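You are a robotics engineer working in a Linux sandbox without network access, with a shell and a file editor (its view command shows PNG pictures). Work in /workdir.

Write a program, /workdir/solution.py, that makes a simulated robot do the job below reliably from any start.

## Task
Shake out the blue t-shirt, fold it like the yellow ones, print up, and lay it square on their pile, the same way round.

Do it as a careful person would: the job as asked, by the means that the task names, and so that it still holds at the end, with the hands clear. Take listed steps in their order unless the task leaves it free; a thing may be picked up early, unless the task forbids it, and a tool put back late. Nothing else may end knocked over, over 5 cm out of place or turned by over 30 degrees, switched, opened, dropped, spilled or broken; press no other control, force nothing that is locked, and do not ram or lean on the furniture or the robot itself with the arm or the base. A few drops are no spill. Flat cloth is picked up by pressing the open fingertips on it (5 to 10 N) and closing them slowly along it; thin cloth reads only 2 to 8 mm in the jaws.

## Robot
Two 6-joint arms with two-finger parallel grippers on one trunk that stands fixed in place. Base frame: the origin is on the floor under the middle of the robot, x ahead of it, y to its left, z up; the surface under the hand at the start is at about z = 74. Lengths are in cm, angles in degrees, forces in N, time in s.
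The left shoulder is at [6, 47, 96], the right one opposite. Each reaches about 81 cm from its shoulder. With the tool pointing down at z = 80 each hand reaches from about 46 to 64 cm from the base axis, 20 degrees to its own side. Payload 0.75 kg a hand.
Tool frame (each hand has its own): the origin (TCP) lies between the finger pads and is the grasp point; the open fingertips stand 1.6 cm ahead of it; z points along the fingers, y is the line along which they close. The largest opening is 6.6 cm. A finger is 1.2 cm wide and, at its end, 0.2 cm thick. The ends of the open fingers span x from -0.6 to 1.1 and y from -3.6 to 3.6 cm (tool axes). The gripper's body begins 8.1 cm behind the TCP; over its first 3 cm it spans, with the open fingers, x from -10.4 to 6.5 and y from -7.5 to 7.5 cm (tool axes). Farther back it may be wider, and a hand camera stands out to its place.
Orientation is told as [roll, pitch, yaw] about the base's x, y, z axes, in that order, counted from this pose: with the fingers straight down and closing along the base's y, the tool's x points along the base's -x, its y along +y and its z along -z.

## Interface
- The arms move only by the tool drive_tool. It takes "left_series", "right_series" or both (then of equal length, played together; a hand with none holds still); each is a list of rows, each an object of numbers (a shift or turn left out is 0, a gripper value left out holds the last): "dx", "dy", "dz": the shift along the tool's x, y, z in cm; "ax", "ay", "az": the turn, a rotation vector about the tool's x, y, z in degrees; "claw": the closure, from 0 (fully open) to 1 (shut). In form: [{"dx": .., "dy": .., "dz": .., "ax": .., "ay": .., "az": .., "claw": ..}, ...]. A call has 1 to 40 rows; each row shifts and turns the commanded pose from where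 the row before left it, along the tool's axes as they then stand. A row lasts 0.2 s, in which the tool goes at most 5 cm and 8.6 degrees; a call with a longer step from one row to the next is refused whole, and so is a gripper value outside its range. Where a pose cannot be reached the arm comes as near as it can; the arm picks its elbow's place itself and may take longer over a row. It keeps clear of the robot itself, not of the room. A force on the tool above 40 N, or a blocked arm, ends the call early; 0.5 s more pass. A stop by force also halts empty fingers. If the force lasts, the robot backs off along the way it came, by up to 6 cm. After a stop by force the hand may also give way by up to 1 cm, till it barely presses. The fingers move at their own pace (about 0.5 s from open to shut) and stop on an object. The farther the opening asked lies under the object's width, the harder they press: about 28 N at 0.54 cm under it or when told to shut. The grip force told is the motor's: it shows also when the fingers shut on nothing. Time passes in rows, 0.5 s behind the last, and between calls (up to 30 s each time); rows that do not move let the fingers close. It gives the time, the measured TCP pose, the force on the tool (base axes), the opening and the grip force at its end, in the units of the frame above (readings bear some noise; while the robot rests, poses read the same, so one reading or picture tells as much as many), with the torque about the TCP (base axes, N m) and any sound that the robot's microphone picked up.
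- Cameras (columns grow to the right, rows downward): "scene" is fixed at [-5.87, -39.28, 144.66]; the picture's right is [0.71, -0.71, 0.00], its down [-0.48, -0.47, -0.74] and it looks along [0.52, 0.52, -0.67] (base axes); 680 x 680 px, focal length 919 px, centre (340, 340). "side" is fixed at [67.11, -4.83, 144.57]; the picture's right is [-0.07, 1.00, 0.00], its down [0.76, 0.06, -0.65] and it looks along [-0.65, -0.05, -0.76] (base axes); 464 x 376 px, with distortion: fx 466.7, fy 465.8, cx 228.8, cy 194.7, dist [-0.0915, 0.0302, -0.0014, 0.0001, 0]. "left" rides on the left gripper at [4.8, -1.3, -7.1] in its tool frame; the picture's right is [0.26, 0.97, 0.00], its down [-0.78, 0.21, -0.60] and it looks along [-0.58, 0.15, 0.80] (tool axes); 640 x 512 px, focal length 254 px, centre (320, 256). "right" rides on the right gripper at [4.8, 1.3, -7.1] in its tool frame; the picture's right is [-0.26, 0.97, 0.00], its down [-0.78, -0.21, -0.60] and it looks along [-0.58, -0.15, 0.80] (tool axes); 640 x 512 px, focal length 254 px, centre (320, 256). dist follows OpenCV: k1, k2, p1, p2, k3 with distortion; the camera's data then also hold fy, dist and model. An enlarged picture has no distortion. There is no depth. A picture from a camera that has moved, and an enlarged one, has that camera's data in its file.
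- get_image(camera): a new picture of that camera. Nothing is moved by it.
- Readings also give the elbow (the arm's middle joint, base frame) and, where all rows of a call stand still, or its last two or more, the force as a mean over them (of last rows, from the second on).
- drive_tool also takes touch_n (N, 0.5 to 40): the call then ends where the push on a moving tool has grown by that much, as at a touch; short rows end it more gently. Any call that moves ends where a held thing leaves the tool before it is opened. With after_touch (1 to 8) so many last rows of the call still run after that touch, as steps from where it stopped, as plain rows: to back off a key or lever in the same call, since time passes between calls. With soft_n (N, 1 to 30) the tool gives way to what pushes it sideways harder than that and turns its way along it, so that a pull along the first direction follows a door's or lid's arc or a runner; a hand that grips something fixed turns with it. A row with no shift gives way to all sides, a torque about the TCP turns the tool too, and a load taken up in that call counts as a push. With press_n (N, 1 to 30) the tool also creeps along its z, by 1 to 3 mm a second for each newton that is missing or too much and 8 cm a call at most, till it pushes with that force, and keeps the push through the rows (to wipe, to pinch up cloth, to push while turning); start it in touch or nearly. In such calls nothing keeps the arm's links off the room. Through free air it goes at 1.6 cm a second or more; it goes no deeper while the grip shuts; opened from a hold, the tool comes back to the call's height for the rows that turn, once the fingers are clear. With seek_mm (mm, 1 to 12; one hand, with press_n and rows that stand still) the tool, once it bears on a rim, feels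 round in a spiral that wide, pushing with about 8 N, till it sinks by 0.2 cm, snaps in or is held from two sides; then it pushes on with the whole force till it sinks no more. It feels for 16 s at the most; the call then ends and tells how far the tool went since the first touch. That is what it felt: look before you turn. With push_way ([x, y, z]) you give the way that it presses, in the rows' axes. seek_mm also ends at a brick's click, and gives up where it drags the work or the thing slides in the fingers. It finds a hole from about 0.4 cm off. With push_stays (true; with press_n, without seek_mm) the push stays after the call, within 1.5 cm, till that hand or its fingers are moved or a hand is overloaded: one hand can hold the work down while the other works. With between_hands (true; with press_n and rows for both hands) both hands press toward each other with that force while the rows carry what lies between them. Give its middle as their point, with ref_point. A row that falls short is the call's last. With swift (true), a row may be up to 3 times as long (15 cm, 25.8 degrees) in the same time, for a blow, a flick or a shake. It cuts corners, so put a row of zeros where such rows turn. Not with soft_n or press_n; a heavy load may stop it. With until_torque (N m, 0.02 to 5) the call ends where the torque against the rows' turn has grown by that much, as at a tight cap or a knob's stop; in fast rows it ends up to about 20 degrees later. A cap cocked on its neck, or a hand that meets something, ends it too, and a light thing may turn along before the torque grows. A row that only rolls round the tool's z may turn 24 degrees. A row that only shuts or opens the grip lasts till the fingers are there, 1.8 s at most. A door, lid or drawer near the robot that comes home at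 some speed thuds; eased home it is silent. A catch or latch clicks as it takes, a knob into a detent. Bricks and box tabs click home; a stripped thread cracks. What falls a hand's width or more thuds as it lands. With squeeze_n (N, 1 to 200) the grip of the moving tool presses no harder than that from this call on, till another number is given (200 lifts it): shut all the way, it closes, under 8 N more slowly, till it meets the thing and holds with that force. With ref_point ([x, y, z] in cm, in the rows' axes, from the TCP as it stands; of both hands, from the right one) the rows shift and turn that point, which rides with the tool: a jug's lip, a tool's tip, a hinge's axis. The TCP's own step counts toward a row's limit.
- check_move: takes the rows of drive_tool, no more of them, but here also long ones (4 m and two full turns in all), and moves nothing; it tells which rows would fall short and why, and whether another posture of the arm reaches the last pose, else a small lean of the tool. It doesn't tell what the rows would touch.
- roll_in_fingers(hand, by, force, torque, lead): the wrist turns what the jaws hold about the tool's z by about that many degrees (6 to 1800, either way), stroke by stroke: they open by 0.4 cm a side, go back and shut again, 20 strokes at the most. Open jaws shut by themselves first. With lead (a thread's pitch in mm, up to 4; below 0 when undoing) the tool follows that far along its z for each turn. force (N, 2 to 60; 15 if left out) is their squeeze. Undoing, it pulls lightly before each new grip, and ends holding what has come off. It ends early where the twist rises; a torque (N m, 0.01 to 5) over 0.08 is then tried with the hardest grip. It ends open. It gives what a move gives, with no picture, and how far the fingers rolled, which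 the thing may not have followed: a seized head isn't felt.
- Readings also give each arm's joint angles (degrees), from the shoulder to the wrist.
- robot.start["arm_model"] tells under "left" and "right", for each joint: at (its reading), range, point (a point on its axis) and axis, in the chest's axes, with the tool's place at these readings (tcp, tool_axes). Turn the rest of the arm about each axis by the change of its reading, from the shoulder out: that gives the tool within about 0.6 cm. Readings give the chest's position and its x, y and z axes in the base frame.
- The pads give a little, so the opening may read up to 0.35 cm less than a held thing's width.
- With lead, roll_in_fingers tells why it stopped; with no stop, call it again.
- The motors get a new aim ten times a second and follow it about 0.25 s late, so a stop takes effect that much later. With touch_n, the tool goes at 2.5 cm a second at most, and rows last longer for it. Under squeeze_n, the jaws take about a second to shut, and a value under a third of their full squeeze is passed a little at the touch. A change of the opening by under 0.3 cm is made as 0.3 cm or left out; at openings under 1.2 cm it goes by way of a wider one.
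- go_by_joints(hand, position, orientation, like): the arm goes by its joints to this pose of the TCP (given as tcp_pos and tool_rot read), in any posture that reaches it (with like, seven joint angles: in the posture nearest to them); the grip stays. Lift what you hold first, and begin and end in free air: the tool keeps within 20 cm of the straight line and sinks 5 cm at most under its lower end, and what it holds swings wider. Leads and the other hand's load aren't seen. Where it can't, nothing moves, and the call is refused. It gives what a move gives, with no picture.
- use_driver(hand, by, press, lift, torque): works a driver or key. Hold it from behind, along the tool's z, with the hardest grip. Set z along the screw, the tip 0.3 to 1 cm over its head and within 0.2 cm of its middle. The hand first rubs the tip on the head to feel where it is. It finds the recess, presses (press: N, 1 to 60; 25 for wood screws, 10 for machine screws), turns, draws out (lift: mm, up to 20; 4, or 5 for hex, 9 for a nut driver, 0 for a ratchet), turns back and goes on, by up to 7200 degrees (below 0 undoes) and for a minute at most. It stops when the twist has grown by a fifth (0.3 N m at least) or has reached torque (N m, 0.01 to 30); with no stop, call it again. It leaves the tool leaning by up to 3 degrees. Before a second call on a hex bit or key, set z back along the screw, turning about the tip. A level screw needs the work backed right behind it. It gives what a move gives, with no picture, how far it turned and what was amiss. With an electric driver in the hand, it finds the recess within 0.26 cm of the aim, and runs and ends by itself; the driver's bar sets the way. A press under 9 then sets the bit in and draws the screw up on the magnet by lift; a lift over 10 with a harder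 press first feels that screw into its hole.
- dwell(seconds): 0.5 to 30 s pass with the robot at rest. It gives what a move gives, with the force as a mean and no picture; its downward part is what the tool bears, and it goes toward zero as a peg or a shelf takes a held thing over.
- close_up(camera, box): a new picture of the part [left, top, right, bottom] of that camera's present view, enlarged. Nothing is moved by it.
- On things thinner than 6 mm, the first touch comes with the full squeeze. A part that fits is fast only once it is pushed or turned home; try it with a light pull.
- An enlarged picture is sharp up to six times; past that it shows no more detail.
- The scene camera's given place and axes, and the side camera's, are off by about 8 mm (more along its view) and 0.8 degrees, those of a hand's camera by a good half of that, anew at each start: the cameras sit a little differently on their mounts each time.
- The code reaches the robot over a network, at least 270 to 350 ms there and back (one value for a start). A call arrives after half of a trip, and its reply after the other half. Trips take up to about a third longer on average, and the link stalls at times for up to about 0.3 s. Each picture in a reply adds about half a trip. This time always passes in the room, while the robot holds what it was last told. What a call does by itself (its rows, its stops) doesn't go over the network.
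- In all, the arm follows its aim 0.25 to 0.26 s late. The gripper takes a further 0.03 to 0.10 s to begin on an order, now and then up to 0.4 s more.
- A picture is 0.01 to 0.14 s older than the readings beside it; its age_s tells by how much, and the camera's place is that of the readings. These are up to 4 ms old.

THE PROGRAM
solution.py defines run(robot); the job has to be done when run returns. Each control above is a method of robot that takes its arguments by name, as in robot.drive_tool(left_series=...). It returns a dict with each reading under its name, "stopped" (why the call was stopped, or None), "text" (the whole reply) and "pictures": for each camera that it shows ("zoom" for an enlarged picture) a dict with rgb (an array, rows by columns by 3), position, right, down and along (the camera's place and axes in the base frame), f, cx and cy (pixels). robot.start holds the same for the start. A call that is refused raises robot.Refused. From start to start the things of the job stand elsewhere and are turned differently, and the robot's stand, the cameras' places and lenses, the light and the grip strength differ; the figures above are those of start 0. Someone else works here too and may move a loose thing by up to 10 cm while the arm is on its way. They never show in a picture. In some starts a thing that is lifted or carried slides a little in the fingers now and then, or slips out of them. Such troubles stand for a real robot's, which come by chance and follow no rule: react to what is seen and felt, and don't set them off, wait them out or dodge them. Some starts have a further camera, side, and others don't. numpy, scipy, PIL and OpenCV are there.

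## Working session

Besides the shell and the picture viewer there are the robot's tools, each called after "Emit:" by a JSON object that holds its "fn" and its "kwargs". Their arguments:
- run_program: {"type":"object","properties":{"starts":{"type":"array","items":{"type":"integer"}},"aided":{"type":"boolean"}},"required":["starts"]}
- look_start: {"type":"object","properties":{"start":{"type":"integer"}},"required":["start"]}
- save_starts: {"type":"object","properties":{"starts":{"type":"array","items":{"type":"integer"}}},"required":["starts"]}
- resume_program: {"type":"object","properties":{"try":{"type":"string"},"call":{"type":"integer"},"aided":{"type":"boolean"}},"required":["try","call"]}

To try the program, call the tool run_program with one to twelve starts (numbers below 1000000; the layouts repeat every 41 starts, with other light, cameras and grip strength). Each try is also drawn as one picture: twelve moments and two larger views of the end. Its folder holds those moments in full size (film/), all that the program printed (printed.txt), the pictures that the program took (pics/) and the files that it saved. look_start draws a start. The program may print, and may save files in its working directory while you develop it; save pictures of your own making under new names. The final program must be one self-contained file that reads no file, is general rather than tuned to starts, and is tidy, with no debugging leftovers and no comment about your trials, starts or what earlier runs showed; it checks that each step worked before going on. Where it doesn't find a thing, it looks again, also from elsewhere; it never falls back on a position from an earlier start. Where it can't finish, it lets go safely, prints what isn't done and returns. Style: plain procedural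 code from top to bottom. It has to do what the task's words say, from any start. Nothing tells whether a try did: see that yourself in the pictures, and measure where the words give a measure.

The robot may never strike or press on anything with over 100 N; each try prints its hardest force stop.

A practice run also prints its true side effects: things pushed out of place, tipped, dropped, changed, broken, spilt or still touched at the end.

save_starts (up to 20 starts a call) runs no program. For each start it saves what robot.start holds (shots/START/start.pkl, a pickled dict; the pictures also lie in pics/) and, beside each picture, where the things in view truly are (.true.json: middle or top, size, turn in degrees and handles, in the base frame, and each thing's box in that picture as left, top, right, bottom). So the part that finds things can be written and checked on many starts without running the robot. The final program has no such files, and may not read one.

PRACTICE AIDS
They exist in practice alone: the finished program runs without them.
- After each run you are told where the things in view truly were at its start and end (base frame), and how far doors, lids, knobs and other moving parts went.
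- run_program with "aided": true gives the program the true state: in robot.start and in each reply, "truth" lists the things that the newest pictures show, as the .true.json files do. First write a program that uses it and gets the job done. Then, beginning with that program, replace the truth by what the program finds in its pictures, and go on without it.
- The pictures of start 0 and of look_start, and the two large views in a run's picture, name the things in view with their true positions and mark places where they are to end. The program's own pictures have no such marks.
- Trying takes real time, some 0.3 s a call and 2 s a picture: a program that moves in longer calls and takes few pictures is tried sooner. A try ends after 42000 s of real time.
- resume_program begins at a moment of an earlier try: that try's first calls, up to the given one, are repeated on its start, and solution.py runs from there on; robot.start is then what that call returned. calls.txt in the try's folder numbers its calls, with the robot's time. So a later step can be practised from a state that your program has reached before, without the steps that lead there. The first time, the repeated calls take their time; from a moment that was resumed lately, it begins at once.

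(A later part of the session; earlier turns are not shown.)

```bash
cd /workdir; cat src/g_look.py src/h_shake.py
```

```text
# ---------------------------------------------------------------- looking

SURVEY = [(33, 25, 117, -20), (40, 35, 118, -90), (45, 22, 110, -150), (50, 22, 108, -70), (50, 18, 95, 0),
          (36, 19, 106, 25)]
LOAD = 3.0
LOOKS = [{"left": (33, 12, 116), "right": (33, -18, 116)}, {"left": (56, 13, 112), "right": (56, -16, 112)}]


def aside(hand):
    """A leg that takes this hand out of the other one's way."""
    return {hand: upright(hand, (34, 32 * SIDE[hand], 108), 60)}


def look_round(rise=0.0):
    views = []
    for x, y, z, yaw in SURVEY:
        move({hand: upright(hand, (x, y * SIDE[hand], z + rise), yaw) for hand in HANDS})
        views += [snap(hand) for hand in HANDS]
    return views


def look_down():
    views = []
    for places in sorted(LOOKS, key=lambda places: norm(places["left"] - S.goal["left"][0])):
        move({hand: upright(hand, places[hand], 60, 20) for hand in HANDS})
        views += [snap(hand) for hand in HANDS]
    return views


def look_at_pile():
    """Two views by the left hand from straight over the pile, turned against each other."""
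    views, outward = [], bearing(S.pile.middle - S.shoulder["left"][:2])
    for yaw in (outward + 135, outward + 75):
        frame = tool_axes([0, 16, yaw])
        camera = above(S.pile.middle, S.pile.height + 37)
        move({"left": tips_at("left", camera - frame @ [4.8, -1.3, -7.1 - TIP], frame, JAW)} | aside("right"))
        views.append(snap("left"))
    return views


def survey():
    """Calibrate on views from all sides, and find the pile and whatever else is in the way."""
    for rise in (0.0, 4.0, -3.0):
        views = look_round(rise) + look_down()
        agreed = calibrate(views)
        S.goal = {hand: (*forward(hand, inverse(hand, *S.aim[hand]) + S.offset[hand][:6]), JAW) for hand in HANDS}
        height = agreed and pile_height(views)
        S.pile = height and find_pile(views, height)
        if S.pile:
            clutter = find_clutter(views)
            S.right_bound = GRID[clutter][:, 1].max() if clutter.any() else -50.0
            trace("pile", S.pile.middle, bearing(S.pile.up), S.pile.height, S.pile.length, S.pile.width, S.right_bound)
            return
    raise GiveUp("the pile of yellow shirts is not to be seen")


def share_on_pile(shirt):
    return area(shirt.mask & (outside(S.pile, GRID) < 0)) / area(shirt.mask)


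def see_shirt():
    for look in (look_down, look_round):
        views = look()
        shirt = find_shirt(views, 0.3)
        if shirt and share_on_pile(shirt) > 0.5:
            shirt = find_shirt(views, S.pile.height + 1.0)
        if shirt:
            S.load = LOAD * (share_on_pile(shirt) > 0.05)
            trace("seen", area(shirt.mask), area(shirt.ink), shirt=shirt, views=views)
            return shirt
    raise Mishap("the blue shirt is not to be seen")


def see_pile():
    """Bring the pile's place up to date by the shirt on top of it. Returns whether that was seen."""
    for look in (look_at_pile, look_down):
        views = look()
        blue = S.load and find_shirt(views, S.pile.height + 1.0)
        for top in (blue and box_of(blue.mask, S.pile.up), find_pile(views, S.pile.height)):
            if top and max(abs(top.length - S.pile.length), abs(top.width - S.pile.width)) < 4.0:
                S.pile.middle, S.pile.up = top.middle, top.up
                trace("pile", top.middle, bearing(top.up), top.length, top.width)
                return True
    return False


# ---------------------------------------------------------------- sliding the pile

PUSH_SKEW, PUSH_TURN, PILE_RADIUS = 24, 2.6, 11.5


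def left_bound():
    return corners_of(S.pile)[:, 1].min()


def pile_at(middle, up):
    return SimpleNamespace(**vars(S.pile) | {"middle": np.array(middle), "up": up})


def miss(pile, goal):
    """How far a pile stands from its goal; six degrees count as a centimetre."""
    return float(np.hypot(norm(goal.middle - pile.middle), wrap(bearing(goal.up) - bearing(pile.up)) / 6))


def plan_push(goal, side):
    """The push toward the goal, at the angle `side` to the collars, with the left hand's open fingertips low on
    the pile: the hand's poses and the pile as it will then stand. None if that push is of no use or out of reach.
    At the collars' end, the lower shirts jut out."""
    pile, inward, shift = S.pile, turned(S.pile.up, side), goal.middle - S.pile.middle
    deep, wide = (pile.width, pile.length) if side % 180 else (pile.length, pile.width)
    most = PUSH_TURN * max(shift @ inward, 0) + 3
    angle = np.clip(wrap(bearing(goal.up) - bearing(pile.up)), -most, most)
    way = turned(inward, angle / 2)
    if shift @ way < 0.6:
        return None
    skew = np.clip(wrap(bearing(shift) - bearing(way)), -PUSH_SKEW, PUSH_SKEW)
    shift = shift @ way / heading(skew)[0] * turned(way, skew)
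    along = -deep / 2 * np.tan(np.radians(skew)) - PILE_RADIUS ** 2 * np.radians(angle) / max(norm(shift), 3.0)
    contact = np.clip(along, 5.0 - wide / 2, wide / 2 - 5.0) * left_of(inward)
    jut = 1.7 if side == 180 else 0.0
    stops = [(0.0, 4.2, 20.0), (0.0, 3.6, pile.height + S.load + 3), (0.0, 3.4, 0.8), (0.0, 1.8 + jut / 2, 0.8),
             (0.0, 0.2 + jut, 0.8)]
    stops += [(share, jut - 0.7, 0.8) for share in (0.25, 0.5, 0.75, 1.0)] + [(1.0, 3.0, 1.2), (1.0, 4.0, 20.0)]
    for lean in (20, 14, 8, 0, -8, -16) if side else (20, 14):
        for flip in (0, 180):
            poses = []
            for share, back, height in stops:
                place = (pile.middle + share * turned(shift, (share - 1) * angle / 2)
                         + turned(contact - (deep / 2 + back) * inward, share * angle))
                frame = turn(UP * share * angle) @ tilted(tool_axes([0, 0, bearing(inward) + flip]), inward, lean)
                poses.append((above(place, height) - TIP * frame[:, 2], frame))
            if (all(reaches("left", *stop) for stop in poses[1:-1]) and all(body_clear(*stop) for stop in poses[1:5])
                    and abs(inverse("left", *poses[2])[5]) < 125):
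                return SimpleNamespace(poses=poses, pile=pile_at(pile.middle + shift, turned(pile.up, angle)))
    return None


def choose_push(goal, sides):
    """The push that brings the pile nearest to the goal. If none helps much, the first leg of a zigzag."""
    pushes = filter(None, (plan_push(goal, side) for side in sides))
    push = min(pushes, key=lambda push: miss(push.pile, goal), default=None)
    if push and miss(push.pile, goal) < 0.72 * miss(S.pile, goal):
        return push
    ahead, sign = goal.middle[0] - S.pile.middle[0], 1 if S.pile.middle[1] < 30 else -1
    turning = S.pile.middle + [ahead / 2, sign * np.clip(1.3 * abs(ahead), 5, 9)]
    return 90 in sides and (plan_push(pile_at(turning, unit(S.pile.up + goal.up)), 90 * sign) or push)


def slide_pile(goal, is_there, sides=(90, -90, 180, 0)):
    """Push the pile toward the goal, looking after each push, till it is there. Returns whether it is."""
    for _ in range(5):
        push = not is_there() and choose_push(goal, sides)
        if not push:
            break
        trace("push", goal.middle, bearing(goal.up), "to", push.pile.middle, bearing(push.pile.up), push.poses[2][1][:, 2])
        S.home = S.home or copy(S.pile)
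        legs = [{"left": pose(*stop, JAW)} for stop in push.poses]
        move(legs[0] | aside("right"), legs[1])
        trim(["left"])
        move(*[leg | {"step": 1.5} for leg in legs[2:-1]], legs[-1])
        S.pile, S.nudge["left"] = push.pile, np.zeros(3)
        see_pile()
    return is_there()


def put_pile_back():
    """Slide the pile back to where it stood. Returns whether it is back."""
    return not S.home or slide_pile(S.home, lambda: miss(S.pile, S.home) < 2.7) or miss(S.pile, S.home) < 4.5


# ---------------------------------------------------------------- shaking out

LANE_Y, HEM_X = -1.4, 26.4
LANES = {"left": [(22, 9), (62, 15)], "right": [(20, -15), (62, -23)]}


def make_room():
    """Slide the pile to the left if it stands where the shirt is to be spread."""
    def is_clear():
        return left_bound() > LANE_Y + 20.0

    if not is_clear() and see_pile():
        far = max(LANE_Y + 22.5 - left_bound(), 5.0)
        angle = np.clip(-bearing(S.pile.up), -PUSH_TURN * far, 0)
        ahead = np.clip(43.0 - S.pile.middle[0], -0.3 * far, 0.3 * far)
        slide_pile(pile_at(S.pile.middle + [ahead, far], turned(S.pile.up, angle)), is_clear)


def corner_grips(shirt, left, right, turn_to=90, to=LANES):
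    """Grips on two corners of the shirt or a little way along its edges, or None."""
    wishes = {}
    for hand, corner in zip(HANDS, (left, right)):
        near = [corner_at(shirt, (corner.index + step) % len(shirt.points)) for step in (0, -6, 6, -12, 12)]
        wishes[hand] = [(point.place - 0.85 * point.out, point.out) for point in near]
    return plan_grips(wishes, 40, 3.5, turn_to - 90 + wrap(90 - bearing(left.place - right.place)), to)


def held_span(grips):
    return norm(np.subtract(*[grip.spot - grip.way * grip.gap / 2 for grip in grips.values()]))


def pull():
    """The force with which the cloth draws the hands together, friction included."""
    across = unit(S.goal["left"][0] - S.goal["right"][0])
    return float(np.subtract(S.reading["right_ft_force"], S.reading["left_ft_force"]) @ across)


def abreast(x, height, span, y=LANE_Y, turn_to=90, **more):
    """A leg that holds the two spots level and side by side, the left one in the direction `turn_to`."""
    swing = turn_to - 90 + wrap(90 - bearing(S.holding["left"].spot - S.holding["right"].spot))
    places = {hand: above((x, y) + SIDE[hand] * span / 2 * heading(turn_to), height) for hand in HANDS}
    return holding_at(places, swing, **more)


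def lift_and_shake(shirt, grips, spans, top):
    """Lift the shirt by two corners, part the hands till it is taut, and shake it. Returns the span."""
    pinch(shirt, grips, edge=True)
    span, S.print_up = spans[0], False
    move({hand: pose(S.goal[hand][0] + 9 * UP) for hand in HANDS}, abreast(40, top - 8, max(span - 3, 25)),
         abreast(39, top, span))
    for wider in spans[1:]:
        move(abreast(39, top, wider))
        trace("span", wider, pull())
        if pull() > 24.0:
            break
        span = wider
    move(*[abreast(39, top + 2 - drop, span, step=14) for drop in (10, 0, 10, 0)], abreast(39, top + 2, span, rows=2),
         swift=True)
    return span


def spread_by_corners(shirt):
    """Shake the shirt out by two sharp corners that lie far apart, and lay it down away from the robot."""
    def fresh(corner):
        return all(norm(corner.place - place) > 7 for place in S.released)

    if S.load:
        return False
    make_room()
    corners = find_corners(shirt)
    pairs = sorted(((a, b) for a in corners for b in corners if a.place[1] > b.place[1] and norm(a.place - b.place) > 15
                    and (fresh(a) or fresh(b))), key=lambda p: 12 * (p[0].share + p[1].share) - norm(p[0].place - p[1].place))
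    grips = next(filter(None, (corner_grips(shirt, *pair) for pair in pairs[:6])), None)
    if not grips:
        return False
    span = lift_and_shake(shirt, grips, np.arange(43, np.clip(held_span(grips), 25, 42), -3.4)[::-1], 38.0)
    room = min(span, 2 * (left_bound() - LANE_Y - 3))
    move(abreast(32, 37.0, span, step=3.0), abreast(54, 8.0, room, step=4.0), abreast(62, 3.3, room, step=3.0))
    let_go()
    return True


def spread_by_hem(shirt):
    """Shake the shirt out by its hem's corners and lay it down toward the robot, print up. If the hands
    would have to cross for that, lay it down turned by a quarter, to be taken anew."""
    hem = find_hem(shirt)
    if hem.misfit > 45 or S.load:
        return False
    make_room()
    natural = sorted(hem.corners, key=lambda corner: -corner.place[1])
    print_up = S.print_up or area(shirt.ink) > 8
    left, right = hem.corners if print_up else hem.corners[::-1] if area(shirt.mask) > 1250 else natural
    grips = abs(wrap(bearing(left.place - right.place) - 90)) < 115 and corner_grips(shirt, left, right)
    quarter = not grips and left is not natural[0]
    if quarter:
        grips = corner_grips(shirt, *natural, 180, {"left": [(29, -24), (29, 2)], "right": [(59, -24), (59, 2)]})
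    if not grips:
        return False
    top, far = SHIRT_LENGTH + 4.0, HEM_X + SHIRT_LENGTH
    span = lift_and_shake(shirt, grips, [held_span(grips) + 0.6], top)
    if quarter:
        side = max(S.right_bound + 9, -26)
        move(abreast(43, top, span, -8, 135), abreast(44, top - 3, span, side, 180, step=3.5),
             abreast(44, 2 - side, span, side, 180), abreast(44, 2.0, span, 2, 180, step=3.5))
    else:
        move(abreast(far, top - 3, span, step=3.5), abreast(far, top - 5, span, rows=2),
             abreast(HEM_X + 1.5, 3.0, span, trail=(-12, 0), step=3.5), abreast(HEM_X, 1.6, span, trail=(-12, 0)))
    let_go((0.0, 0.3) if quarter else (-0.3, 0.0))
    S.print_up = quarter
    return True


def trail_into_lane(hand):
    """Shake the shirt by the one hand that holds it, and lay it down stretched across the lane."""
    def leg(x, y, height, **more):
        return {hand: tips_at(hand, above((x, y), height), tool_axes([0, 0, -40 * SIDE[hand]]))} | more

    S.print_up = False
    near, far = (min(LANE_Y + 10, left_bound() - 9), LANE_Y - 11)[::SIDE[hand]]
    move({hand: pose(np.r_[S.goal[hand][0][:2], max(S.goal[hand][0][2], TABLE + 22)])} | aside(OTHER[hand]),
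         leg(44, near, 50))
    move(*[leg(44, near, 50 - drop, step=14) for drop in (10, 0, 10, 0)], leg(44, near, 50, rows=2), swift=True)
    move(leg(55, far, 44, step=3.5), leg(55, far, 32), leg(34, near, 2.5, step=3.5))
    let_go()


def drag_into_lane(shirt):
    """Take the shirt by one hand at a corner that it reaches, off the pile too, and stretch it out in the lane."""
    spots = [(corner, corner.place - inset * corner.out) for corner in find_corners(shirt) for inset in (2.2, 5.0)]
    for corner, spot in sorted(spots, key=lambda pair: norm(pair[0].place - pair[1]) - 0.1 * norm(pair[1] - shirt.middle)):
        for hand in HANDS if spot[1] > 0 else HANDS[::-1]:
            grips = grips_on(hand, spot, corner.out, 90, 3.5)
            if grips:
                move(aside(OTHER[hand]))
                pinch(shirt, {hand: min(grips, key=lambda grip: grip.cost)})
                trail_into_lane(hand)
                return True
    return False
```

```bash
cd /workdir; cat src/i_fold.py src/j_pile.py src/k_main.py dev/tracer.py
```

```text
# ---------------------------------------------------------------- folding

def fold_side(shirt):
    """Fold one side under: lift the line of the crease till the side hangs from it, and lay it back. The first
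    crease is set farther in, since laying the second one draws some of it out again."""
    lie = lie_of(shirt)
    if not (lie and lie.spread):
        return False
    hand, first = lie.spread[0], len(lie.spread) == 2
    out, half = SIDE[hand] * lie.across, S.pile.width / 2 - (2.6 if first else 1.75)
    near, far = ends_of(shirt, lie.hem + half * out, lie.up)
    grips = plan_grips({hand: [(far - inset * lie.up + max(0.4 * inset - 2.0, 0) * out, out)
                               for inset in (2.3, 3.0, 4.0, 4.5, 5.0, 5.5, 6.0, 6.5, 7.0, 7.5)],
                        OTHER[hand]: [(near + inset * lie.up, out) for inset in (1.5, 2.2, 3.0, 4.0)]}, 20, 4.0)
    if not grips:
        return False
    pinch(shirt, grips)
    taut = 0.4 * unit(grips["left"].spot - grips["right"].spot)
    lift, rest = 15.0, 1.8
    inward = next(by for by in np.arange(lift - rest, -9, -0.5)
                  if norm(grips[hand].spot - by * out - S.shoulder[hand][:2]) < 78.3)
    end = lift - rest - inward + (0.6 if first else -0.5)

    def leg(by, height, **more):
        return holding_at({h: above(g.spot + SIDE[h] * taut + by * out, height) for h, g in grips.items()}, **more)

    trace("fold", inward, end)
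    move(leg(-0.15 * inward, 3.0, step=2.5), leg(-0.6 * inward, 0.6 * lift, step=3.0), leg(-inward, lift, step=3.0),
         leg(-inward, lift, rows=2), leg(end - 5.5, rest + 3, step=2.5))
    trim(HANDS)
    move(leg(end, rest, step=1.5), leg(end, rest))
    let_go(out)
    return True


# ---------------------------------------------------------------- onto the pile

def fold_place(pile, hand, sideways):
    """Where a hand is to put down its end of the cross fold."""
    return pile.middle + (2.4 + 0.25 * SIDE[hand] - pile.length / 2) * pile.up + (sideways + 0.2) * left_of(pile.up)


def run_up(pile):
    """The way from the cross fold's place toward the collars, and how far the right hand reaches along it."""
    end, way = fold_place(pile, "right", -5.3), turned(pile.up, -2.0)
    return way, next((by for by in np.arange(pile.length + V.cap, 12, -0.5)
                      if norm(end + by * way - S.shoulder["right"][:2]) < 78.6), 12.0)


def draw_pile_near(shirt):
    """Slide the pile up beside the strip, since the right hand does not reach its far end otherwise.
    No push comes from the strip's side."""
    def is_near():
        return miss(S.pile, goal) < 0.8 or run_up(S.pile)[1] > S.pile.length - 0.2 and S.pile.middle[1] < 25

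    if not see_pile():
        raise Mishap("the pile of yellow shirts is not to be seen")
    edge = shirt.points[shirt.points[:, 0] < 54, 1].max()
    goal = pile_at((29.0 + S.pile.length / 2, edge + 2.8 + S.pile.width / 2), heading(-4))
    slide_pile(goal, is_near, sides=(-90, 180))
    trace("reach", run_up(S.pile), left_bound(), edge)


def lay_on_pile(shirt):
    """Lift the strip by the line of its cross fold, so that its halves hang back to back, and lay it on the
    pile from the collar's end back. The jaws open wide, to catch the sides that are folded under."""
    lie = lie_of(shirt)
    if not lie or lie.spread:
        return False
    draw_pile_near(shirt)
    pile, (way, start) = S.pile, run_up(S.pile)
    edges = dict(zip(HANDS, ends_of(shirt, lie.hem + (lie.length - pile.length - 0.5) * lie.up, -lie.across)))
    centre, swing = (edges["left"] + edges["right"]) / 2, wrap(bearing(pile.up) - bearing(lie.up))
    plans = (plan_grips({hand: [(centre + SIDE[hand] * half * lie.across, lie.up)] for hand in HANDS}, 10, 6.2,
                        swing, {hand: corners_of(pile)[(hand == "left")::2] for hand in HANDS})
             for half in (4.6, 4.9, 5.3, 5.8))
    grips = next(filter(None, plans), None)
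    if not grips or start < pile.length - 6.0:
        return False
    pinch(shirt, grips)
    hanging, sag = pile.length - 1.0, {"left": 0.0, "right": 1.3}
    sideways = {hand: (grip.spot - centre) @ lie.across + V.taut * SIDE[hand] for hand, grip in grips.items()}
    ends = {hand: fold_place(pile, hand, sideways[hand]) for hand in HANDS}

    def lifted(height, **more):
        return holding_at({hand: above(centre + sideways[hand] * lie.across, height + 1.5 * sag[hand]) for hand in HANDS},
                          **more)

    def over(by, height, trail=0.0, **more):
        return holding_at({hand: above(ends[hand] + by * way, pile.height + height + sag[hand]) for hand in HANDS},
                          swing, trail * pile.up, **more)

    trace("lay", hanging, start, swing, [(over(0, 1.8, 15)[h][0] + TIP * over(0, 1.8, 15)[h][1][:, 2]).round(1) for h in HANDS])
    move(lifted(4, step=2.0), lifted(hanging + pile.height + 3.5, step=3.0), over(start - 4, hanging + 3.5, step=3.0),
         over(start, hanging + 2.5, step=2.0, rows=3))
    move(over(start - 2, hanging - 1, step=2.5), over(0.5 * hanging, 0.55 * hanging, 8, step=2.5),
         over(3, 4.5, 15, step=2.5))
    trim(HANDS)
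    move(over(0, 1.8, 15, step=1.5), over(0, 1.8, 15))
    let_go(-pile.up)
    S.load = LOAD
    return True


def creasing(view, places, height):
    """How unevenly the blue cloth is shaded at these places."""
    blue = grown(classes_at(view, height) == BLUE, -0.4)
    shade = blue * np.log(from_above(view, view.rgb, height).sum(2) + 30.0)
    fine, coarse = (ndimage.gaussian_filter(shade, blur * SCALE) / (ndimage.gaussian_filter(1.0 * blue, blur * SCALE) + 1e-6)
                    for blur in (0.25, 1.2))
    return np.std((fine - coarse)[places & grown(blue, -0.2)])


def flaws_on_pile():
    """What keeps the blue shirt from lying neatly on the pile."""
    views, pile = look_at_pile(), S.pile
    shirt = find_shirt(views, pile.height + 1.0)
    if not shirt or area(shirt.ink) < 50 or share_on_pile(shirt) < 0.7:
        return ["it does not lie print up on the pile"]
    axes, size = np.array([pile.up, left_of(pile.up)]).T, np.array([pile.length, pile.width]) + 0.5
    rim, top = (shirt.points - pile.middle) @ axes, box_of(shirt.mask, pile.up)
    bounds, ink = np.array([rim.min(0), rim.max(0)]), (GRID[shirt.ink].mean(0) - top.middle) @ axes
    at_fold = rim[rim[:, 0] < bounds[0, 0] + 5.0, 1]
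    plain = grown(shirt.mask, -1.4) & (np.linalg.norm(GRID - top.middle - top.length / 2 * top.up, axis=2) > 8.0)
    flare = max(at_fold.min() - bounds[0, 1], bounds[1, 1] - at_fold.max())
    creases = min(creasing(view, plain, pile.height + 1.0) for view in views)
    trace("seen", area(shirt.mask), area(shirt.ink), shirt=shirt, views=views)
    trace("top", bounds.ravel(), wrap(bearing(top.up) - bearing(pile.up)), top.length, top.width, area(shirt.mask) / top.length / top.width, ink, flare, 100 * creases)
    film("top")
    checks = {"its size differs": np.abs([top.length, top.width] - size).max() < 2.2,
              "its edges are off the pile's": np.abs(np.abs(bounds) - size / 2).max() < 2.2,
              "it is not square": (top.up @ pile.up > heading(8)[0] and flare < 2.5
                                   and area(shirt.mask) > 0.87 * top.length * top.width),
              "its print is off": ink[0] < -3.5 and abs(ink[1]) < 1.8,
              "it is creased": creases < 0.04}
    return [flaw for flaw, passed in checks.items() if not passed]


# ---------------------------------------------------------------- the job

STEPS = (lay_on_pile, fold_side, spread_by_hem, spread_by_corners, drag_into_lane)
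MOST_STEPS, MOST_LAYINGS = 30, 3


def clear_hands():
    """Lay down what a mishap has left in the hands, let go, and bring the hands to known poses in free air."""
    held, S.holding = [hand for hand in S.holding if width(hand) > HELD], {}
    if len(held) == 1 and S.goal[held[0]][0][2] > TABLE + 20:
        trail_into_lane(held[0])
    elif held:
        places = {hand: S.goal[hand][0] for hand in held}
        move({hand: pose(above(place, min(place[2] - TABLE, floor_at(place[:2]) + 6))) for hand, place in places.items()})
    let_go()
    low = [hand for hand in HANDS if S.goal[hand][0][2] < TABLE + 19]
    if low:
        move({hand: pose(above(S.goal[hand][0], 23)) for hand in low})
    for hand in HANDS:
        if S.adrift[hand]:
            anchor(hand)


def take_step(failed):
    """Look at the shirt and take the furthest step that its state allows and that has not failed thrice in a row."""
    shirt = see_shirt()
    for step in STEPS:
        if failed.count(step) < 3:
            failed.append(step)
            trace("STEP", step.__name__)
            if step(shirt):
                failed.clear()
                return step
            failed.pop()
    raise GiveUp("the blue shirt cannot be gripped where it lies")


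def do_job():
    failed, layings = [], 0
    for _ in range(MOST_STEPS):
        try:
            clear_hands()
            if not S.pile:
                survey()
            if take_step(failed) is lay_on_pile:
                flaws, layings = flaws_on_pile(), layings + 1
                if not flaws:
                    return
                if layings == MOST_LAYINGS:
                    raise GiveUp("the blue shirt is folded, but " + " and ".join(flaws))
                print("Folding the shirt anew:", " and ".join(flaws))
        except (Mishap, S.robot.Refused) as trouble:
            trace("MISHAP", trouble)
            print("Looking again:", trouble)
    raise GiveUp("the blue shirt is not folded and on the pile")


def tidy_up():
    """Let go of everything and put the pile back. Returns whether it is back in its place."""
    for _ in range(3):
        try:
            clear_hands()
            return put_pile_back()
        except (Mishap, S.robot.Refused) as trouble:
            trace("MISHAP", trouble)
            print("Looking again:", trouble)
    return False


def run(robot):
    wake(robot)
    try:
        do_job()
        print("The blue shirt lies folded on the pile.")
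    except GiveUp as reason:
        print("Not done:", reason)
    if not tidy_up():
        print("Not done: the pile is not back in its place")
import os, time, pickle
T = SimpleNamespace(t0=time.time(), n=0, k=0, last=time.time())
np.set_printoptions(suppress=True, linewidth=250, precision=2)
def start_id():
    try: return int(os.getcwd().split('start')[-1].split('_')[0])
    except Exception: return -1
def blue():
    for t in (S.reading.get('truth') or []):
        if 'blue' in t['name']: T.blue = t
    return getattr(T, 'blue', None)
def trace(*a, reading=False, view=None, image=None, data=None, shirt=None, views=None):
    s = ' '.join(('%.2f' % x) if isinstance(x, float) else str(x) for x in a)
    if reading or view is not None: T.n += 1
    if reading:
        r = S.reading
        s = '#%d %s real %.0f t %.1f %s' % (T.n, s, time.time() - T.t0, r['time_s'], r['stopped'] or '')
        for h in HANDS:
            p, f = true_pose(h)
            s += '\n      %s goal %s err %s tilt %.0f F %s w %.2f' % (h[0], S.goal[h][0].round(1), (p - S.goal[h][0]).round(1), np.degrees(np.arccos(min(-f[2, 2], 1))), r[h + '_ft_force'], r[h + '_grip_width'])
        for k in r:
            if 'reach' in k or 'sound' in k or 'heard' in k: s += '\n      !! %s %s' % (k, r[k])
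        b = blue()
        if b: s += '\n      own %s neck %s open %s' % (b.get('own_corners'), b.get('neck'), b.get('lies_open'))
    if view is not None:
        s = '#%d %s' % (T.n, s)
        cv2.imwrite('v%03d.png' % T.n, view.rgb[..., ::-1])
        with open('v%03d.pkl' % T.n, 'wb') as f:
            pickle.dump(({k: v for k, v in vars(view).items() if k != 'rgb'}, S.offset, S.reading.get('truth')), f)
    if shirt is not None: image=show(views,shirt.mask,[c.place for c in find_corners(shirt)],ink=shirt.ink)
    if image is not None:
        T.k += 1
        cv2.imwrite('i%03d_%s.jpg' % (T.n, a[0]), np.ascontiguousarray(image[..., ::-1]))
    if data is not None:
        with open('d%03d_%s.pkl' % (T.n, a[0]), 'wb') as f: pickle.dump(data, f)
    with open('trace.txt', 'a') as f: f.write(s + '\n')
def film(tag, more=()):
    for c in ['side' if 'side' in S.robot.start['pictures'] else 'scene', *more]:
        p = S.robot.get_image(camera=c)['pictures'][c]; T.n += 1
        trace(tag + '_' + c, image=p['rgb'])

def show(views,mask=None,marks=(),height=0.3,box=(14,76,-48,48),lines=(),ink=None):
    ims=np.array([from_above(v,np.dstack([v.rgb,(~S.fingers[v.hand]).astype(np.uint8)]),height) for v in views])
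    sl=np.where(ims[...,3]>0,[slant(v) for v in views],999); im=np.take_along_axis(ims[...,:3],sl.argmin(0)[None,...,None],0)[0].copy()
    px=lambda p:tuple(int(round(x)) for x in ((np.array(p)[:2]-ORIGIN)*SCALE)[::-1])
    for m,c in((mask,(255,255,255)),(ink,(0,255,0))):
        if m is not None: cv2.drawContours(im,cv2.findContours(m.astype(np.uint8),cv2.RETR_LIST,1)[0],-1,c,1)
    for m in marks: cv2.circle(im,px(m),2,(255,0,255),-1)
    for l in lines:
        for a,b in zip(l[:-1],l[1:]): cv2.line(im,px(a),px(b),(0,255,255),1)
    i0,j0=((np.array(box[::2])-ORIGIN)*SCALE).astype(int); i1,j1=((np.array(box[1::2])-ORIGIN)*SCALE).astype(int)
    return im[i0:i1,j0:j1][::-1,::-1].copy()
```

Emit:
{"fn": "run_program", "kwargs": {"starts": [73,74,75,76,78,79,80,102,111,113,137,142]}}

```text
start 73: the program ran to its end; ended at 657 s after 329 calls; force stops 0; side effects: none; picture: runs/015_start73/film.png
truly, at the start (base frame, cm): blue t-shirt middle [33.1, -8.9, 77.2], its own corners (two of the hem, then the upper outer ends) [[25.5, -11.1, 74.1], [32.4, -8.7, 74.1], [40.1, -17.5, 74.1], [26.1, -2.6, 74.1]], the middle of its top edge [41.8, -9.3, 74.5], 20% lying open; folded yellow t-shirt middle [40.2, 30.8, 77.1], turned -80.0 degrees; folded yellow t-shirt middle [41.6, 30.9, 75.0], turned -82.0 degrees; checked napkin middle [35.2, -48.4, 76.5], its own corners [[33.0, -48.2, 75.2], [33.1, -36.9, 74.4], [35.0, -59.7, 77.2], [31.7, -54.5, 74.0]], 19% lying open
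truly, at the end (base frame, cm): blue t-shirt middle [54.1, -5.0, 75.5], its own corners (two of the hem, then the upper outer ends) [[54.1, 2.5, 78.9], [57.1, 18.1, 75.1], [36.2, -3.3, 74.6], [59.9, -23.9, 74.8]], the middle of its top edge [52.4, -19.4, 76.7], 45% lying open; folded yellow t-shirt middle [38.7, 31.6, 77.1], turned -88.0 degrees; folded yellow t-shirt middle [40.3, 32.1, 75.0], turned -88.0 degrees; checked napkin middle [35.2, -48.4, 76.5], its own corners [[33.0, -48.2, 75.2], [33.1, -36.9, 74.4], [35.0, -59.7, 77.2], [31.7, -54.5, 74.0]], 19% lying open
Folding the shirt anew: forced
Looking again: an arm fell short
Looking again: the cloth slipped out
Not done: the blue shirt is not folded and on the pile

start 74: the program ran to its end; ended at 730 s after 349 calls; force stops 0; side effects: none; picture: runs/015_start74/film.png
truly, at the start (base frame, cm): blue t-shirt middle [40.3, -8.0, 77.2], its own corners (two of the hem, then the upper outer ends) [[32.4, -7.1, 74.1], [39.7, -7.6, 74.1], [43.3, -18.6, 74.1], [36.2, 0.5, 74.1]], the middle of its top edge [48.1, -11.8, 74.5], 21% lying open; checked napkin middle [40.2, -43.4, 76.5], its own corners [[38.0, -43.2, 75.2], [38.1, -31.9, 74.4], [40.0, -54.7, 77.2], [36.7, -49.5, 74.0]], 19% lying open; folded yellow t-shirt middle [46.6, 35.3, 77.1], turned -116.0 degrees
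truly, at the end (base frame, cm): blue t-shirt middle [54.7, -4.7, 75.2], its own corners (two of the hem, then the upper outer ends) [[56.0, 16.4, 74.5], [47.1, 6.1, 76.2], [57.0, -21.5, 75.0], [39.5, -5.3, 74.1]], the middle of its top edge [59.1, -20.4, 75.1], 45% lying open; folded yellow t-shirt middle [46.1, 35.7, 77.1], turned -116.0 degrees; folded yellow t-shirt middle [46.9, 35.8, 75.0], turned -117.0 degrees; checked napkin middle [40.2, -43.4, 76.5], its own corners [[38.0, -43.2, 75.2], [38.1, -31.9, 74.4], [40.0, -54.7, 77.2], [36.7, -49.5, 74.0]], 19% lying open
Folding the shirt anew: forced
Not done: the blue shirt is not folded and on the pile

start 75: the program ran to its end; ended at 771 s after 354 calls; force stops 0; side effects: none; picture: runs/015_start75/film.png
truly, at the start (base frame, cm): blue t-shirt middle [41.7, -1.9, 77.2], its own corners (two of the hem, then the upper outer ends) [[33.9, -1.1, 74.1], [41.1, -1.5, 74.1], [45.0, -12.5, 74.1], [37.6, 6.5, 74.1]], the middle of its top edge [49.7, -5.5, 74.5], 20% lying open; checked napkin middle [40.2, -43.4, 76.5], its own corners [[38.0, -43.2, 75.2], [38.1, -31.9, 74.4], [40.0, -54.7, 77.2], [36.7, -49.5, 74.0]], 19% lying open; folded yellow t-shirt middle [45.4, 36.3, 77.1], turned -64.0 degrees
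truly, at the end (base frame, cm): blue t-shirt middle [45.2, 12.9, 74.6], its own corners (two of the hem, then the upper outer ends) [[32.0, 28.9, 75.4], [32.0, -1.0, 75.6], [55.4, -10.4, 74.5], [54.5, 30.0, 74.7]], the middle of its top edge [64.0, 13.7, 74.2], 80% lying open; folded yellow t-shirt middle [45.8, 37.5, 77.1], turned -65.0 degrees; folded yellow t-shirt middle [45.9, 37.5, 75.0], turned -66.0 degrees; checked napkin middle [40.2, -43.4, 76.5], its own corners [[38.0, -43.2, 75.2], [38.1, -31.9, 74.4], [40.0, -54.7, 77.2], [36.7, -49.5, 74.0]], 19% lying open
Folding the shirt anew: forced
Not done: the blue shirt is not folded and on the pile

start 76: the program ran to its end; ended at 694 s after 340 calls; force stops 0; side effects: none; picture: runs/015_start76/film.png
truly, at the start (base frame, cm): blue t-shirt middle [35.6, -8.8, 77.2], its own corners (two of the hem, then the upper outer ends) [[28.1, -11.4, 74.1], [34.9, -8.7, 74.1], [43.1, -16.9, 74.1], [28.2, -2.9, 74.1]], the middle of its top edge [44.3, -8.7, 74.5], 20% lying open; checked napkin middle [35.2, -48.4, 76.5], its own corners [[33.0, -48.2, 75.2], [33.1, -36.9, 74.4], [35.0, -59.7, 77.2], [31.7, -54.5, 74.0]], 19% lying open; folded yellow t-shirt middle [40.4, 27.0, 77.1], turned -94.0 degrees; folded yellow t-shirt middle [41.3, 25.7, 75.0], turned -97.0 degrees
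truly, at the end (base frame, cm): blue t-shirt middle [55.2, 1.8, 75.5], its own corners (two of the hem, then the upper outer ends) [[53.3, 6.0, 77.0], [62.4, -21.5, 74.2], [40.3, -1.3, 74.1], [54.4, 15.6, 74.1]], the middle of its top edge [56.7, 17.8, 76.6], 33% lying open; folded yellow t-shirt middle [38.8, 26.4, 77.1], turned -97.0 degrees; folded yellow t-shirt middle [40.2, 25.9, 75.0], turned -97.0 degrees; checked napkin middle [35.2, -48.4, 76.5], its own corners [[33.0, -48.2, 75.2], [33.1, -36.9, 74.4], [35.0, -59.7, 77.2], [31.7, -54.5, 74.0]], 19% lying open
Folding the shirt anew: forced
Looking again: the pinch missed
Not done: the blue shirt is not folded and on the pile

start 78: the program ran to its end; ended at 693 s after 328 calls; force stops 0; side effects: none; picture: runs/015_start78/film.png
truly, at the start (base frame, cm): blue t-shirt middle [33.5, 0.3, 77.2], its own corners (two of the hem, then the upper outer ends) [[26.0, 3.1, 74.1], [33.0, 0.9, 74.1], [34.0, -10.7, 74.1], [31.6, 9.6, 74.1]], the middle of its top edge [40.2, -5.1, 74.5], 21% lying open; folded yellow t-shirt middle [41.0, 34.1, 77.1], turned -93.0 degrees; folded yellow t-shirt middle [42.0, 33.0, 75.0], turned -96.0 degrees; checked napkin middle [35.2, -43.4, 76.5], its own corners [[33.0, -43.2, 75.2], [33.1, -31.9, 74.4], [35.0, -54.7, 77.2], [31.7, -49.5, 74.0]], 19% lying open
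truly, at the end (base frame, cm): blue t-shirt middle [40.9, 0.3, 74.5], its own corners (two of the hem, then the upper outer ends) [[27.4, 13.3, 76.1], [28.3, -16.4, 74.9], [54.8, -14.9, 75.5], [47.5, 15.7, 74.1]], the middle of its top edge [59.7, 2.6, 74.2], 77% lying open; folded yellow t-shirt middle [41.3, 31.7, 77.1], turned -90.0 degrees; folded yellow t-shirt middle [42.6, 31.7, 75.0], turned -91.0 degrees; checked napkin middle [35.2, -43.4, 76.5], its own corners [[33.0, -43.2, 75.2], [33.1, -31.9, 74.4], [35.0, -54.7, 77.2], [31.7, -49.5, 74.0]], 19% lying open
Folding the shirt anew: forced
Not done: the blue shirt is not folded and on the pile

start 79: the program ran to its end; ended at 732 s after 359 calls; force stops 0; side effects: none; picture: runs/015_start79/film.png
truly, at the start (base frame, cm): blue t-shirt middle [38.4, -1.1, 77.2], its own corners (two of the hem, then the upper outer ends) [[30.5, -0.6, 74.1], [37.8, -0.7, 74.1], [42.1, -11.5, 74.1], [33.9, 7.2, 74.1]], the middle of its top edge [46.4, -4.4, 74.5], 21% lying open; checked napkin middle [40.2, -43.4, 76.5], its own corners [[38.0, -43.2, 75.2], [38.1, -31.9, 74.4], [40.0, -54.7, 77.2], [36.7, -49.5, 74.0]], 19% lying open; folded yellow t-shirt middle [45.4, 28.5, 77.1], turned -87.0 degrees; folded yellow t-shirt middle [46.5, 27.9, 75.0], turned -90.0 degrees
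truly, at the end (base frame, cm): blue t-shirt middle [50.7, -0.4, 75.1], its own corners (two of the hem, then the upper outer ends) [[47.8, 5.0, 74.2], [62.4, 20.6, 74.8], [32.5, 10.4, 74.1], [62.8, -21.3, 77.4]], the middle of its top edge [42.0, -13.0, 74.2], 56% lying open; folded yellow t-shirt middle [46.2, 28.3, 77.1], turned -84.0 degrees; folded yellow t-shirt middle [46.9, 28.9, 75.0], turned -84.0 degrees; checked napkin middle [40.2, -43.4, 76.5], its own corners [[38.0, -43.2, 75.2], [38.1, -31.9, 74.4], [40.0, -54.7, 77.2], [36.7, -49.5, 74.0]], 19% lying open
Folding the shirt anew: forced
Not done: the blue shirt is not folded and on the pile

start 80: the program ran to its end; ended at 754 s after 349 calls; force stops 0; side effects: none; picture: runs/015_start80/film.png
truly, at the start (base frame, cm): blue t-shirt middle [36.7, -10.2, 77.2], its own corners (two of the hem, then the upper outer ends) [[28.9, -11.8, 74.1], [35.9, -10.0, 74.1], [42.9, -19.3, 74.1], [30.2, -3.4, 74.1]], the middle of its top edge [45.3, -11.3, 74.5], 21% lying open; checked napkin middle [40.2, -53.4, 76.5], its own corners [[38.0, -53.2, 75.2], [38.1, -41.9, 74.4], [40.0, -64.7, 77.2], [36.7, -59.5, 74.0]], 19% lying open; folded yellow t-shirt middle [45.3, 25.7, 77.1], turned -76.0 degrees; folded yellow t-shirt middle [46.7, 25.8, 75.0], turned -79.0 degrees
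truly, at the end (base frame, cm): blue t-shirt middle [42.7, 0.5, 74.6], its own corners (two of the hem, then the upper outer ends) [[33.0, 14.2, 75.5], [26.5, -15.7, 75.5], [52.7, -16.0, 74.8], [52.8, 13.0, 76.0]], the middle of its top edge [61.2, 3.6, 74.2], 74% lying open; folded yellow t-shirt middle [46.1, 25.0, 77.1], turned -80.0 degrees; folded yellow t-shirt middle [46.7, 25.8, 75.0], turned -80.0 degrees; checked napkin middle [40.2, -53.4, 76.5], its own corners [[38.0, -53.2, 75.2], [38.1, -41.9, 74.4], [40.0, -64.7, 77.2], [36.7, -59.5, 74.0]], 19% lying open
Folding the shirt anew: forced
Looking again: the cloth slipped out
Not done: the blue shirt is not folded and on the pile

start 102: the program ran to its end; ended at 742 s after 341 calls; force stops 0; side effects: none; picture: runs/015_start102/film.png
truly, at the start (base frame, cm): blue t-shirt middle [40.1, -2.7, 77.2], its own corners (two of the hem, then the upper outer ends) [[32.2, -3.5, 74.1], [39.4, -2.3, 74.1], [45.5, -12.3, 74.1], [34.2, 4.8, 74.1]], the middle of its top edge [48.5, -4.5, 74.5], 20% lying open; checked napkin middle [40.2, -43.4, 76.5], its own corners [[38.0, -43.2, 75.2], [38.1, -31.9, 74.4], [40.0, -54.7, 77.2], [36.7, -49.5, 74.0]], 19% lying open; folded yellow t-shirt middle [46.0, 35.1, 77.1], turned -70.0 degrees; folded yellow t-shirt middle [47.3, 35.0, 75.0], turned -72.0 degrees
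truly, at the end (base frame, cm): blue t-shirt middle [55.2, -5.9, 75.7], its own corners (two of the hem, then the upper outer ends) [[44.3, 5.0, 74.2], [56.1, 15.3, 74.5], [51.1, -1.0, 79.1], [60.4, -23.6, 76.3]], the middle of its top edge [56.7, -17.6, 74.2], 39% lying open; folded yellow t-shirt middle [46.2, 35.5, 77.1], turned -73.0 degrees; folded yellow t-shirt middle [46.3, 35.8, 75.0], turned -74.0 degrees; checked napkin middle [40.2, -43.4, 76.5], its own corners [[38.0, -43.2, 75.2], [38.1, -31.9, 74.4], [40.0, -54.7, 77.2], [36.7, -49.5, 74.0]], 19% lying open
Folding the shirt anew: forced
Not done: the blue shirt is not folded and on the pile

start 111: the program ran to its end; ended at 693 s after 329 calls; force stops 0; side effects: none; picture: runs/015_start111/film.png
truly, at the start (base frame, cm): blue t-shirt middle [37.4, -8.7, 77.2], its own corners (two of the hem, then the upper outer ends) [[29.9, -11.3, 74.1], [36.7, -8.6, 74.1], [44.9, -16.8, 74.1], [30.0, -2.8, 74.1]], the middle of its top edge [46.1, -8.6, 74.5], 21% lying open; checked napkin middle [40.2, -43.4, 76.5], its own corners [[38.0, -43.2, 75.2], [38.1, -31.9, 74.4], [40.0, -54.7, 77.2], [36.7, -49.5, 74.0]], 19% lying open; folded yellow t-shirt middle [45.7, 37.4, 77.1], turned -81.0 degrees; folded yellow t-shirt middle [47.1, 37.3, 75.0], turned -84.0 degrees
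truly, at the end (base frame, cm): blue t-shirt middle [45.0, 8.3, 74.5], its own corners (two of the hem, then the upper outer ends) [[32.7, 24.5, 76.6], [29.2, -4.6, 74.7], [52.6, -16.7, 74.1], [55.0, 22.0, 74.1]], the middle of its top edge [64.0, 6.5, 74.2], 85% lying open; folded yellow t-shirt middle [43.3, 37.6, 77.1], turned -81.0 degrees; folded yellow t-shirt middle [44.9, 38.7, 75.0], turned -81.0 degrees; checked napkin middle [40.2, -43.4, 76.5], its own corners [[38.0, -43.2, 75.2], [38.1, -31.9, 74.4], [40.0, -54.7, 77.2], [36.7, -49.5, 74.0]], 19% lying open
Folding the shirt anew: forced
Not done: the blue shirt is not folded and on the pile

start 113: the program ran to its end; ended at 731 s after 359 calls; force stops 0; side effects: none; picture: runs/015_start113/film.png
truly, at the start (base frame, cm): blue t-shirt middle [39.4, -10.7, 77.2], its own corners (two of the hem, then the upper outer ends) [[32.3, -14.3, 74.1], [38.6, -10.7, 74.1], [47.9, -17.8, 74.1], [31.3, -5.9, 74.1]], the middle of its top edge [48.0, -9.5, 74.5], 21% lying open; folded yellow t-shirt middle [45.7, 30.6, 77.1], turned -75.0 degrees; folded yellow t-shirt middle [47.1, 30.7, 75.0], turned -78.0 degrees; checked napkin middle [40.2, -43.4, 76.5], its own corners [[38.0, -43.2, 75.2], [38.1, -31.9, 74.4], [40.0, -54.7, 77.2], [36.7, -49.5, 74.0]], 19% lying open
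truly, at the end (base frame, cm): blue t-shirt middle [48.2, 11.4, 75.0], its own corners (two of the hem, then the upper outer ends) [[47.8, -13.9, 74.2], [32.7, 6.2, 74.2], [48.9, 22.2, 76.3], [40.9, 13.6, 74.1]], the middle of its top edge [62.8, 21.3, 74.2], 47% lying open; folded yellow t-shirt middle [46.2, 31.6, 77.1], turned -73.0 degrees; folded yellow t-shirt middle [46.7, 32.2, 75.0], turned -74.0 degrees; checked napkin middle [40.2, -43.4, 76.5], its own corners [[38.0, -43.2, 75.2], [38.1, -31.9, 74.4], [40.0, -54.7, 77.2], [36.7, -49.5, 74.0]], 19% lying open
Folding the shirt anew: forced
Looking again: the shirt has been moved
Looking again: the pinch missed
Not done: the blue shirt is not folded and on the pile

start 137: the program ran to its end; ended at 702 s after 327 calls; force stops 0; side effects: none; picture: runs/015_start137/film.png
truly, at the start (base frame, cm): blue t-shirt middle [39.0, -0.8, 77.2], its own corners (two of the hem, then the upper outer ends) [[31.6, 2.0, 74.1], [38.6, -0.2, 74.1], [39.6, -11.8, 74.1], [37.1, 8.5, 74.1]], the middle of its top edge [45.8, -6.2, 74.5], 21% lying open; checked napkin middle [40.2, -43.4, 76.5], its own corners [[38.0, -43.2, 75.2], [38.1, -31.9, 74.4], [40.0, -54.7, 77.2], [36.7, -49.5, 74.0]], 19% lying open; folded yellow t-shirt middle [45.9, 33.5, 77.1], turned -66.0 degrees
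truly, at the end (base frame, cm): blue t-shirt middle [43.3, 33.1, 79.6], its own corners (two of the hem, then the upper outer ends) [[48.1, 41.1, 78.6], [51.4, 30.6, 79.2], [50.2, 35.9, 78.5], [47.7, 37.3, 78.5]], the middle of its top edge [53.0, 37.6, 77.5], 28% lying open; folded yellow t-shirt middle [42.5, 32.1, 77.1], turned -66.0 degrees; folded yellow t-shirt middle [43.9, 32.6, 75.0], turned -66.0 degrees; checked napkin middle [40.2, -43.4, 76.5], its own corners [[38.0, -43.2, 75.2], [38.1, -31.9, 74.4], [40.0, -54.7, 77.2], [36.7, -49.5, 74.0]], 19% lying open
Folding the shirt anew: it is creased and forced
Not done: the blue shirt is folded, but it is not square

start 142: the program ran to its end; ended at 751 s after 347 calls; force stops 0; side effects: none; picture: runs/015_start142/film.png
truly, at the start (base frame, cm): blue t-shirt middle [36.6, -10.3, 77.2], its own corners (two of the hem, then the upper outer ends) [[28.7, -11.1, 74.1], [35.9, -9.9, 74.1], [41.9, -19.9, 74.1], [30.7, -2.8, 74.1]], the middle of its top edge [45.0, -12.1, 74.5], 20% lying open; folded yellow t-shirt middle [45.9, 31.1, 77.1], turned -78.0 degrees; folded yellow t-shirt middle [47.3, 31.2, 75.0], turned -81.0 degrees; checked napkin middle [40.2, -43.4, 76.5], its own corners [[38.0, -43.2, 75.2], [38.1, -31.9, 74.4], [40.0, -54.7, 77.2], [36.7, -49.5, 74.0]], 19% lying open
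truly, at the end (base frame, cm): blue t-shirt middle [45.3, 6.8, 74.6], its own corners (two of the hem, then the upper outer ends) [[26.1, 19.9, 75.9], [30.7, -6.9, 74.6], [51.7, -17.2, 74.3], [54.6, 21.7, 74.1]], the middle of its top edge [63.6, 5.4, 74.2], 81% lying open; folded yellow t-shirt middle [43.8, 31.9, 77.1], turned -79.0 degrees; folded yellow t-shirt middle [45.4, 33.0, 75.0], turned -79.0 degrees; checked napkin middle [40.2, -43.4, 76.5], its own corners [[38.0, -43.2, 75.2], [38.1, -31.9, 74.4], [40.0, -54.7, 77.2], [36.7, -49.5, 74.0]], 19% lying open
Folding the shirt anew: forced
Not done: the blue shirt is not folded and on the pile
```

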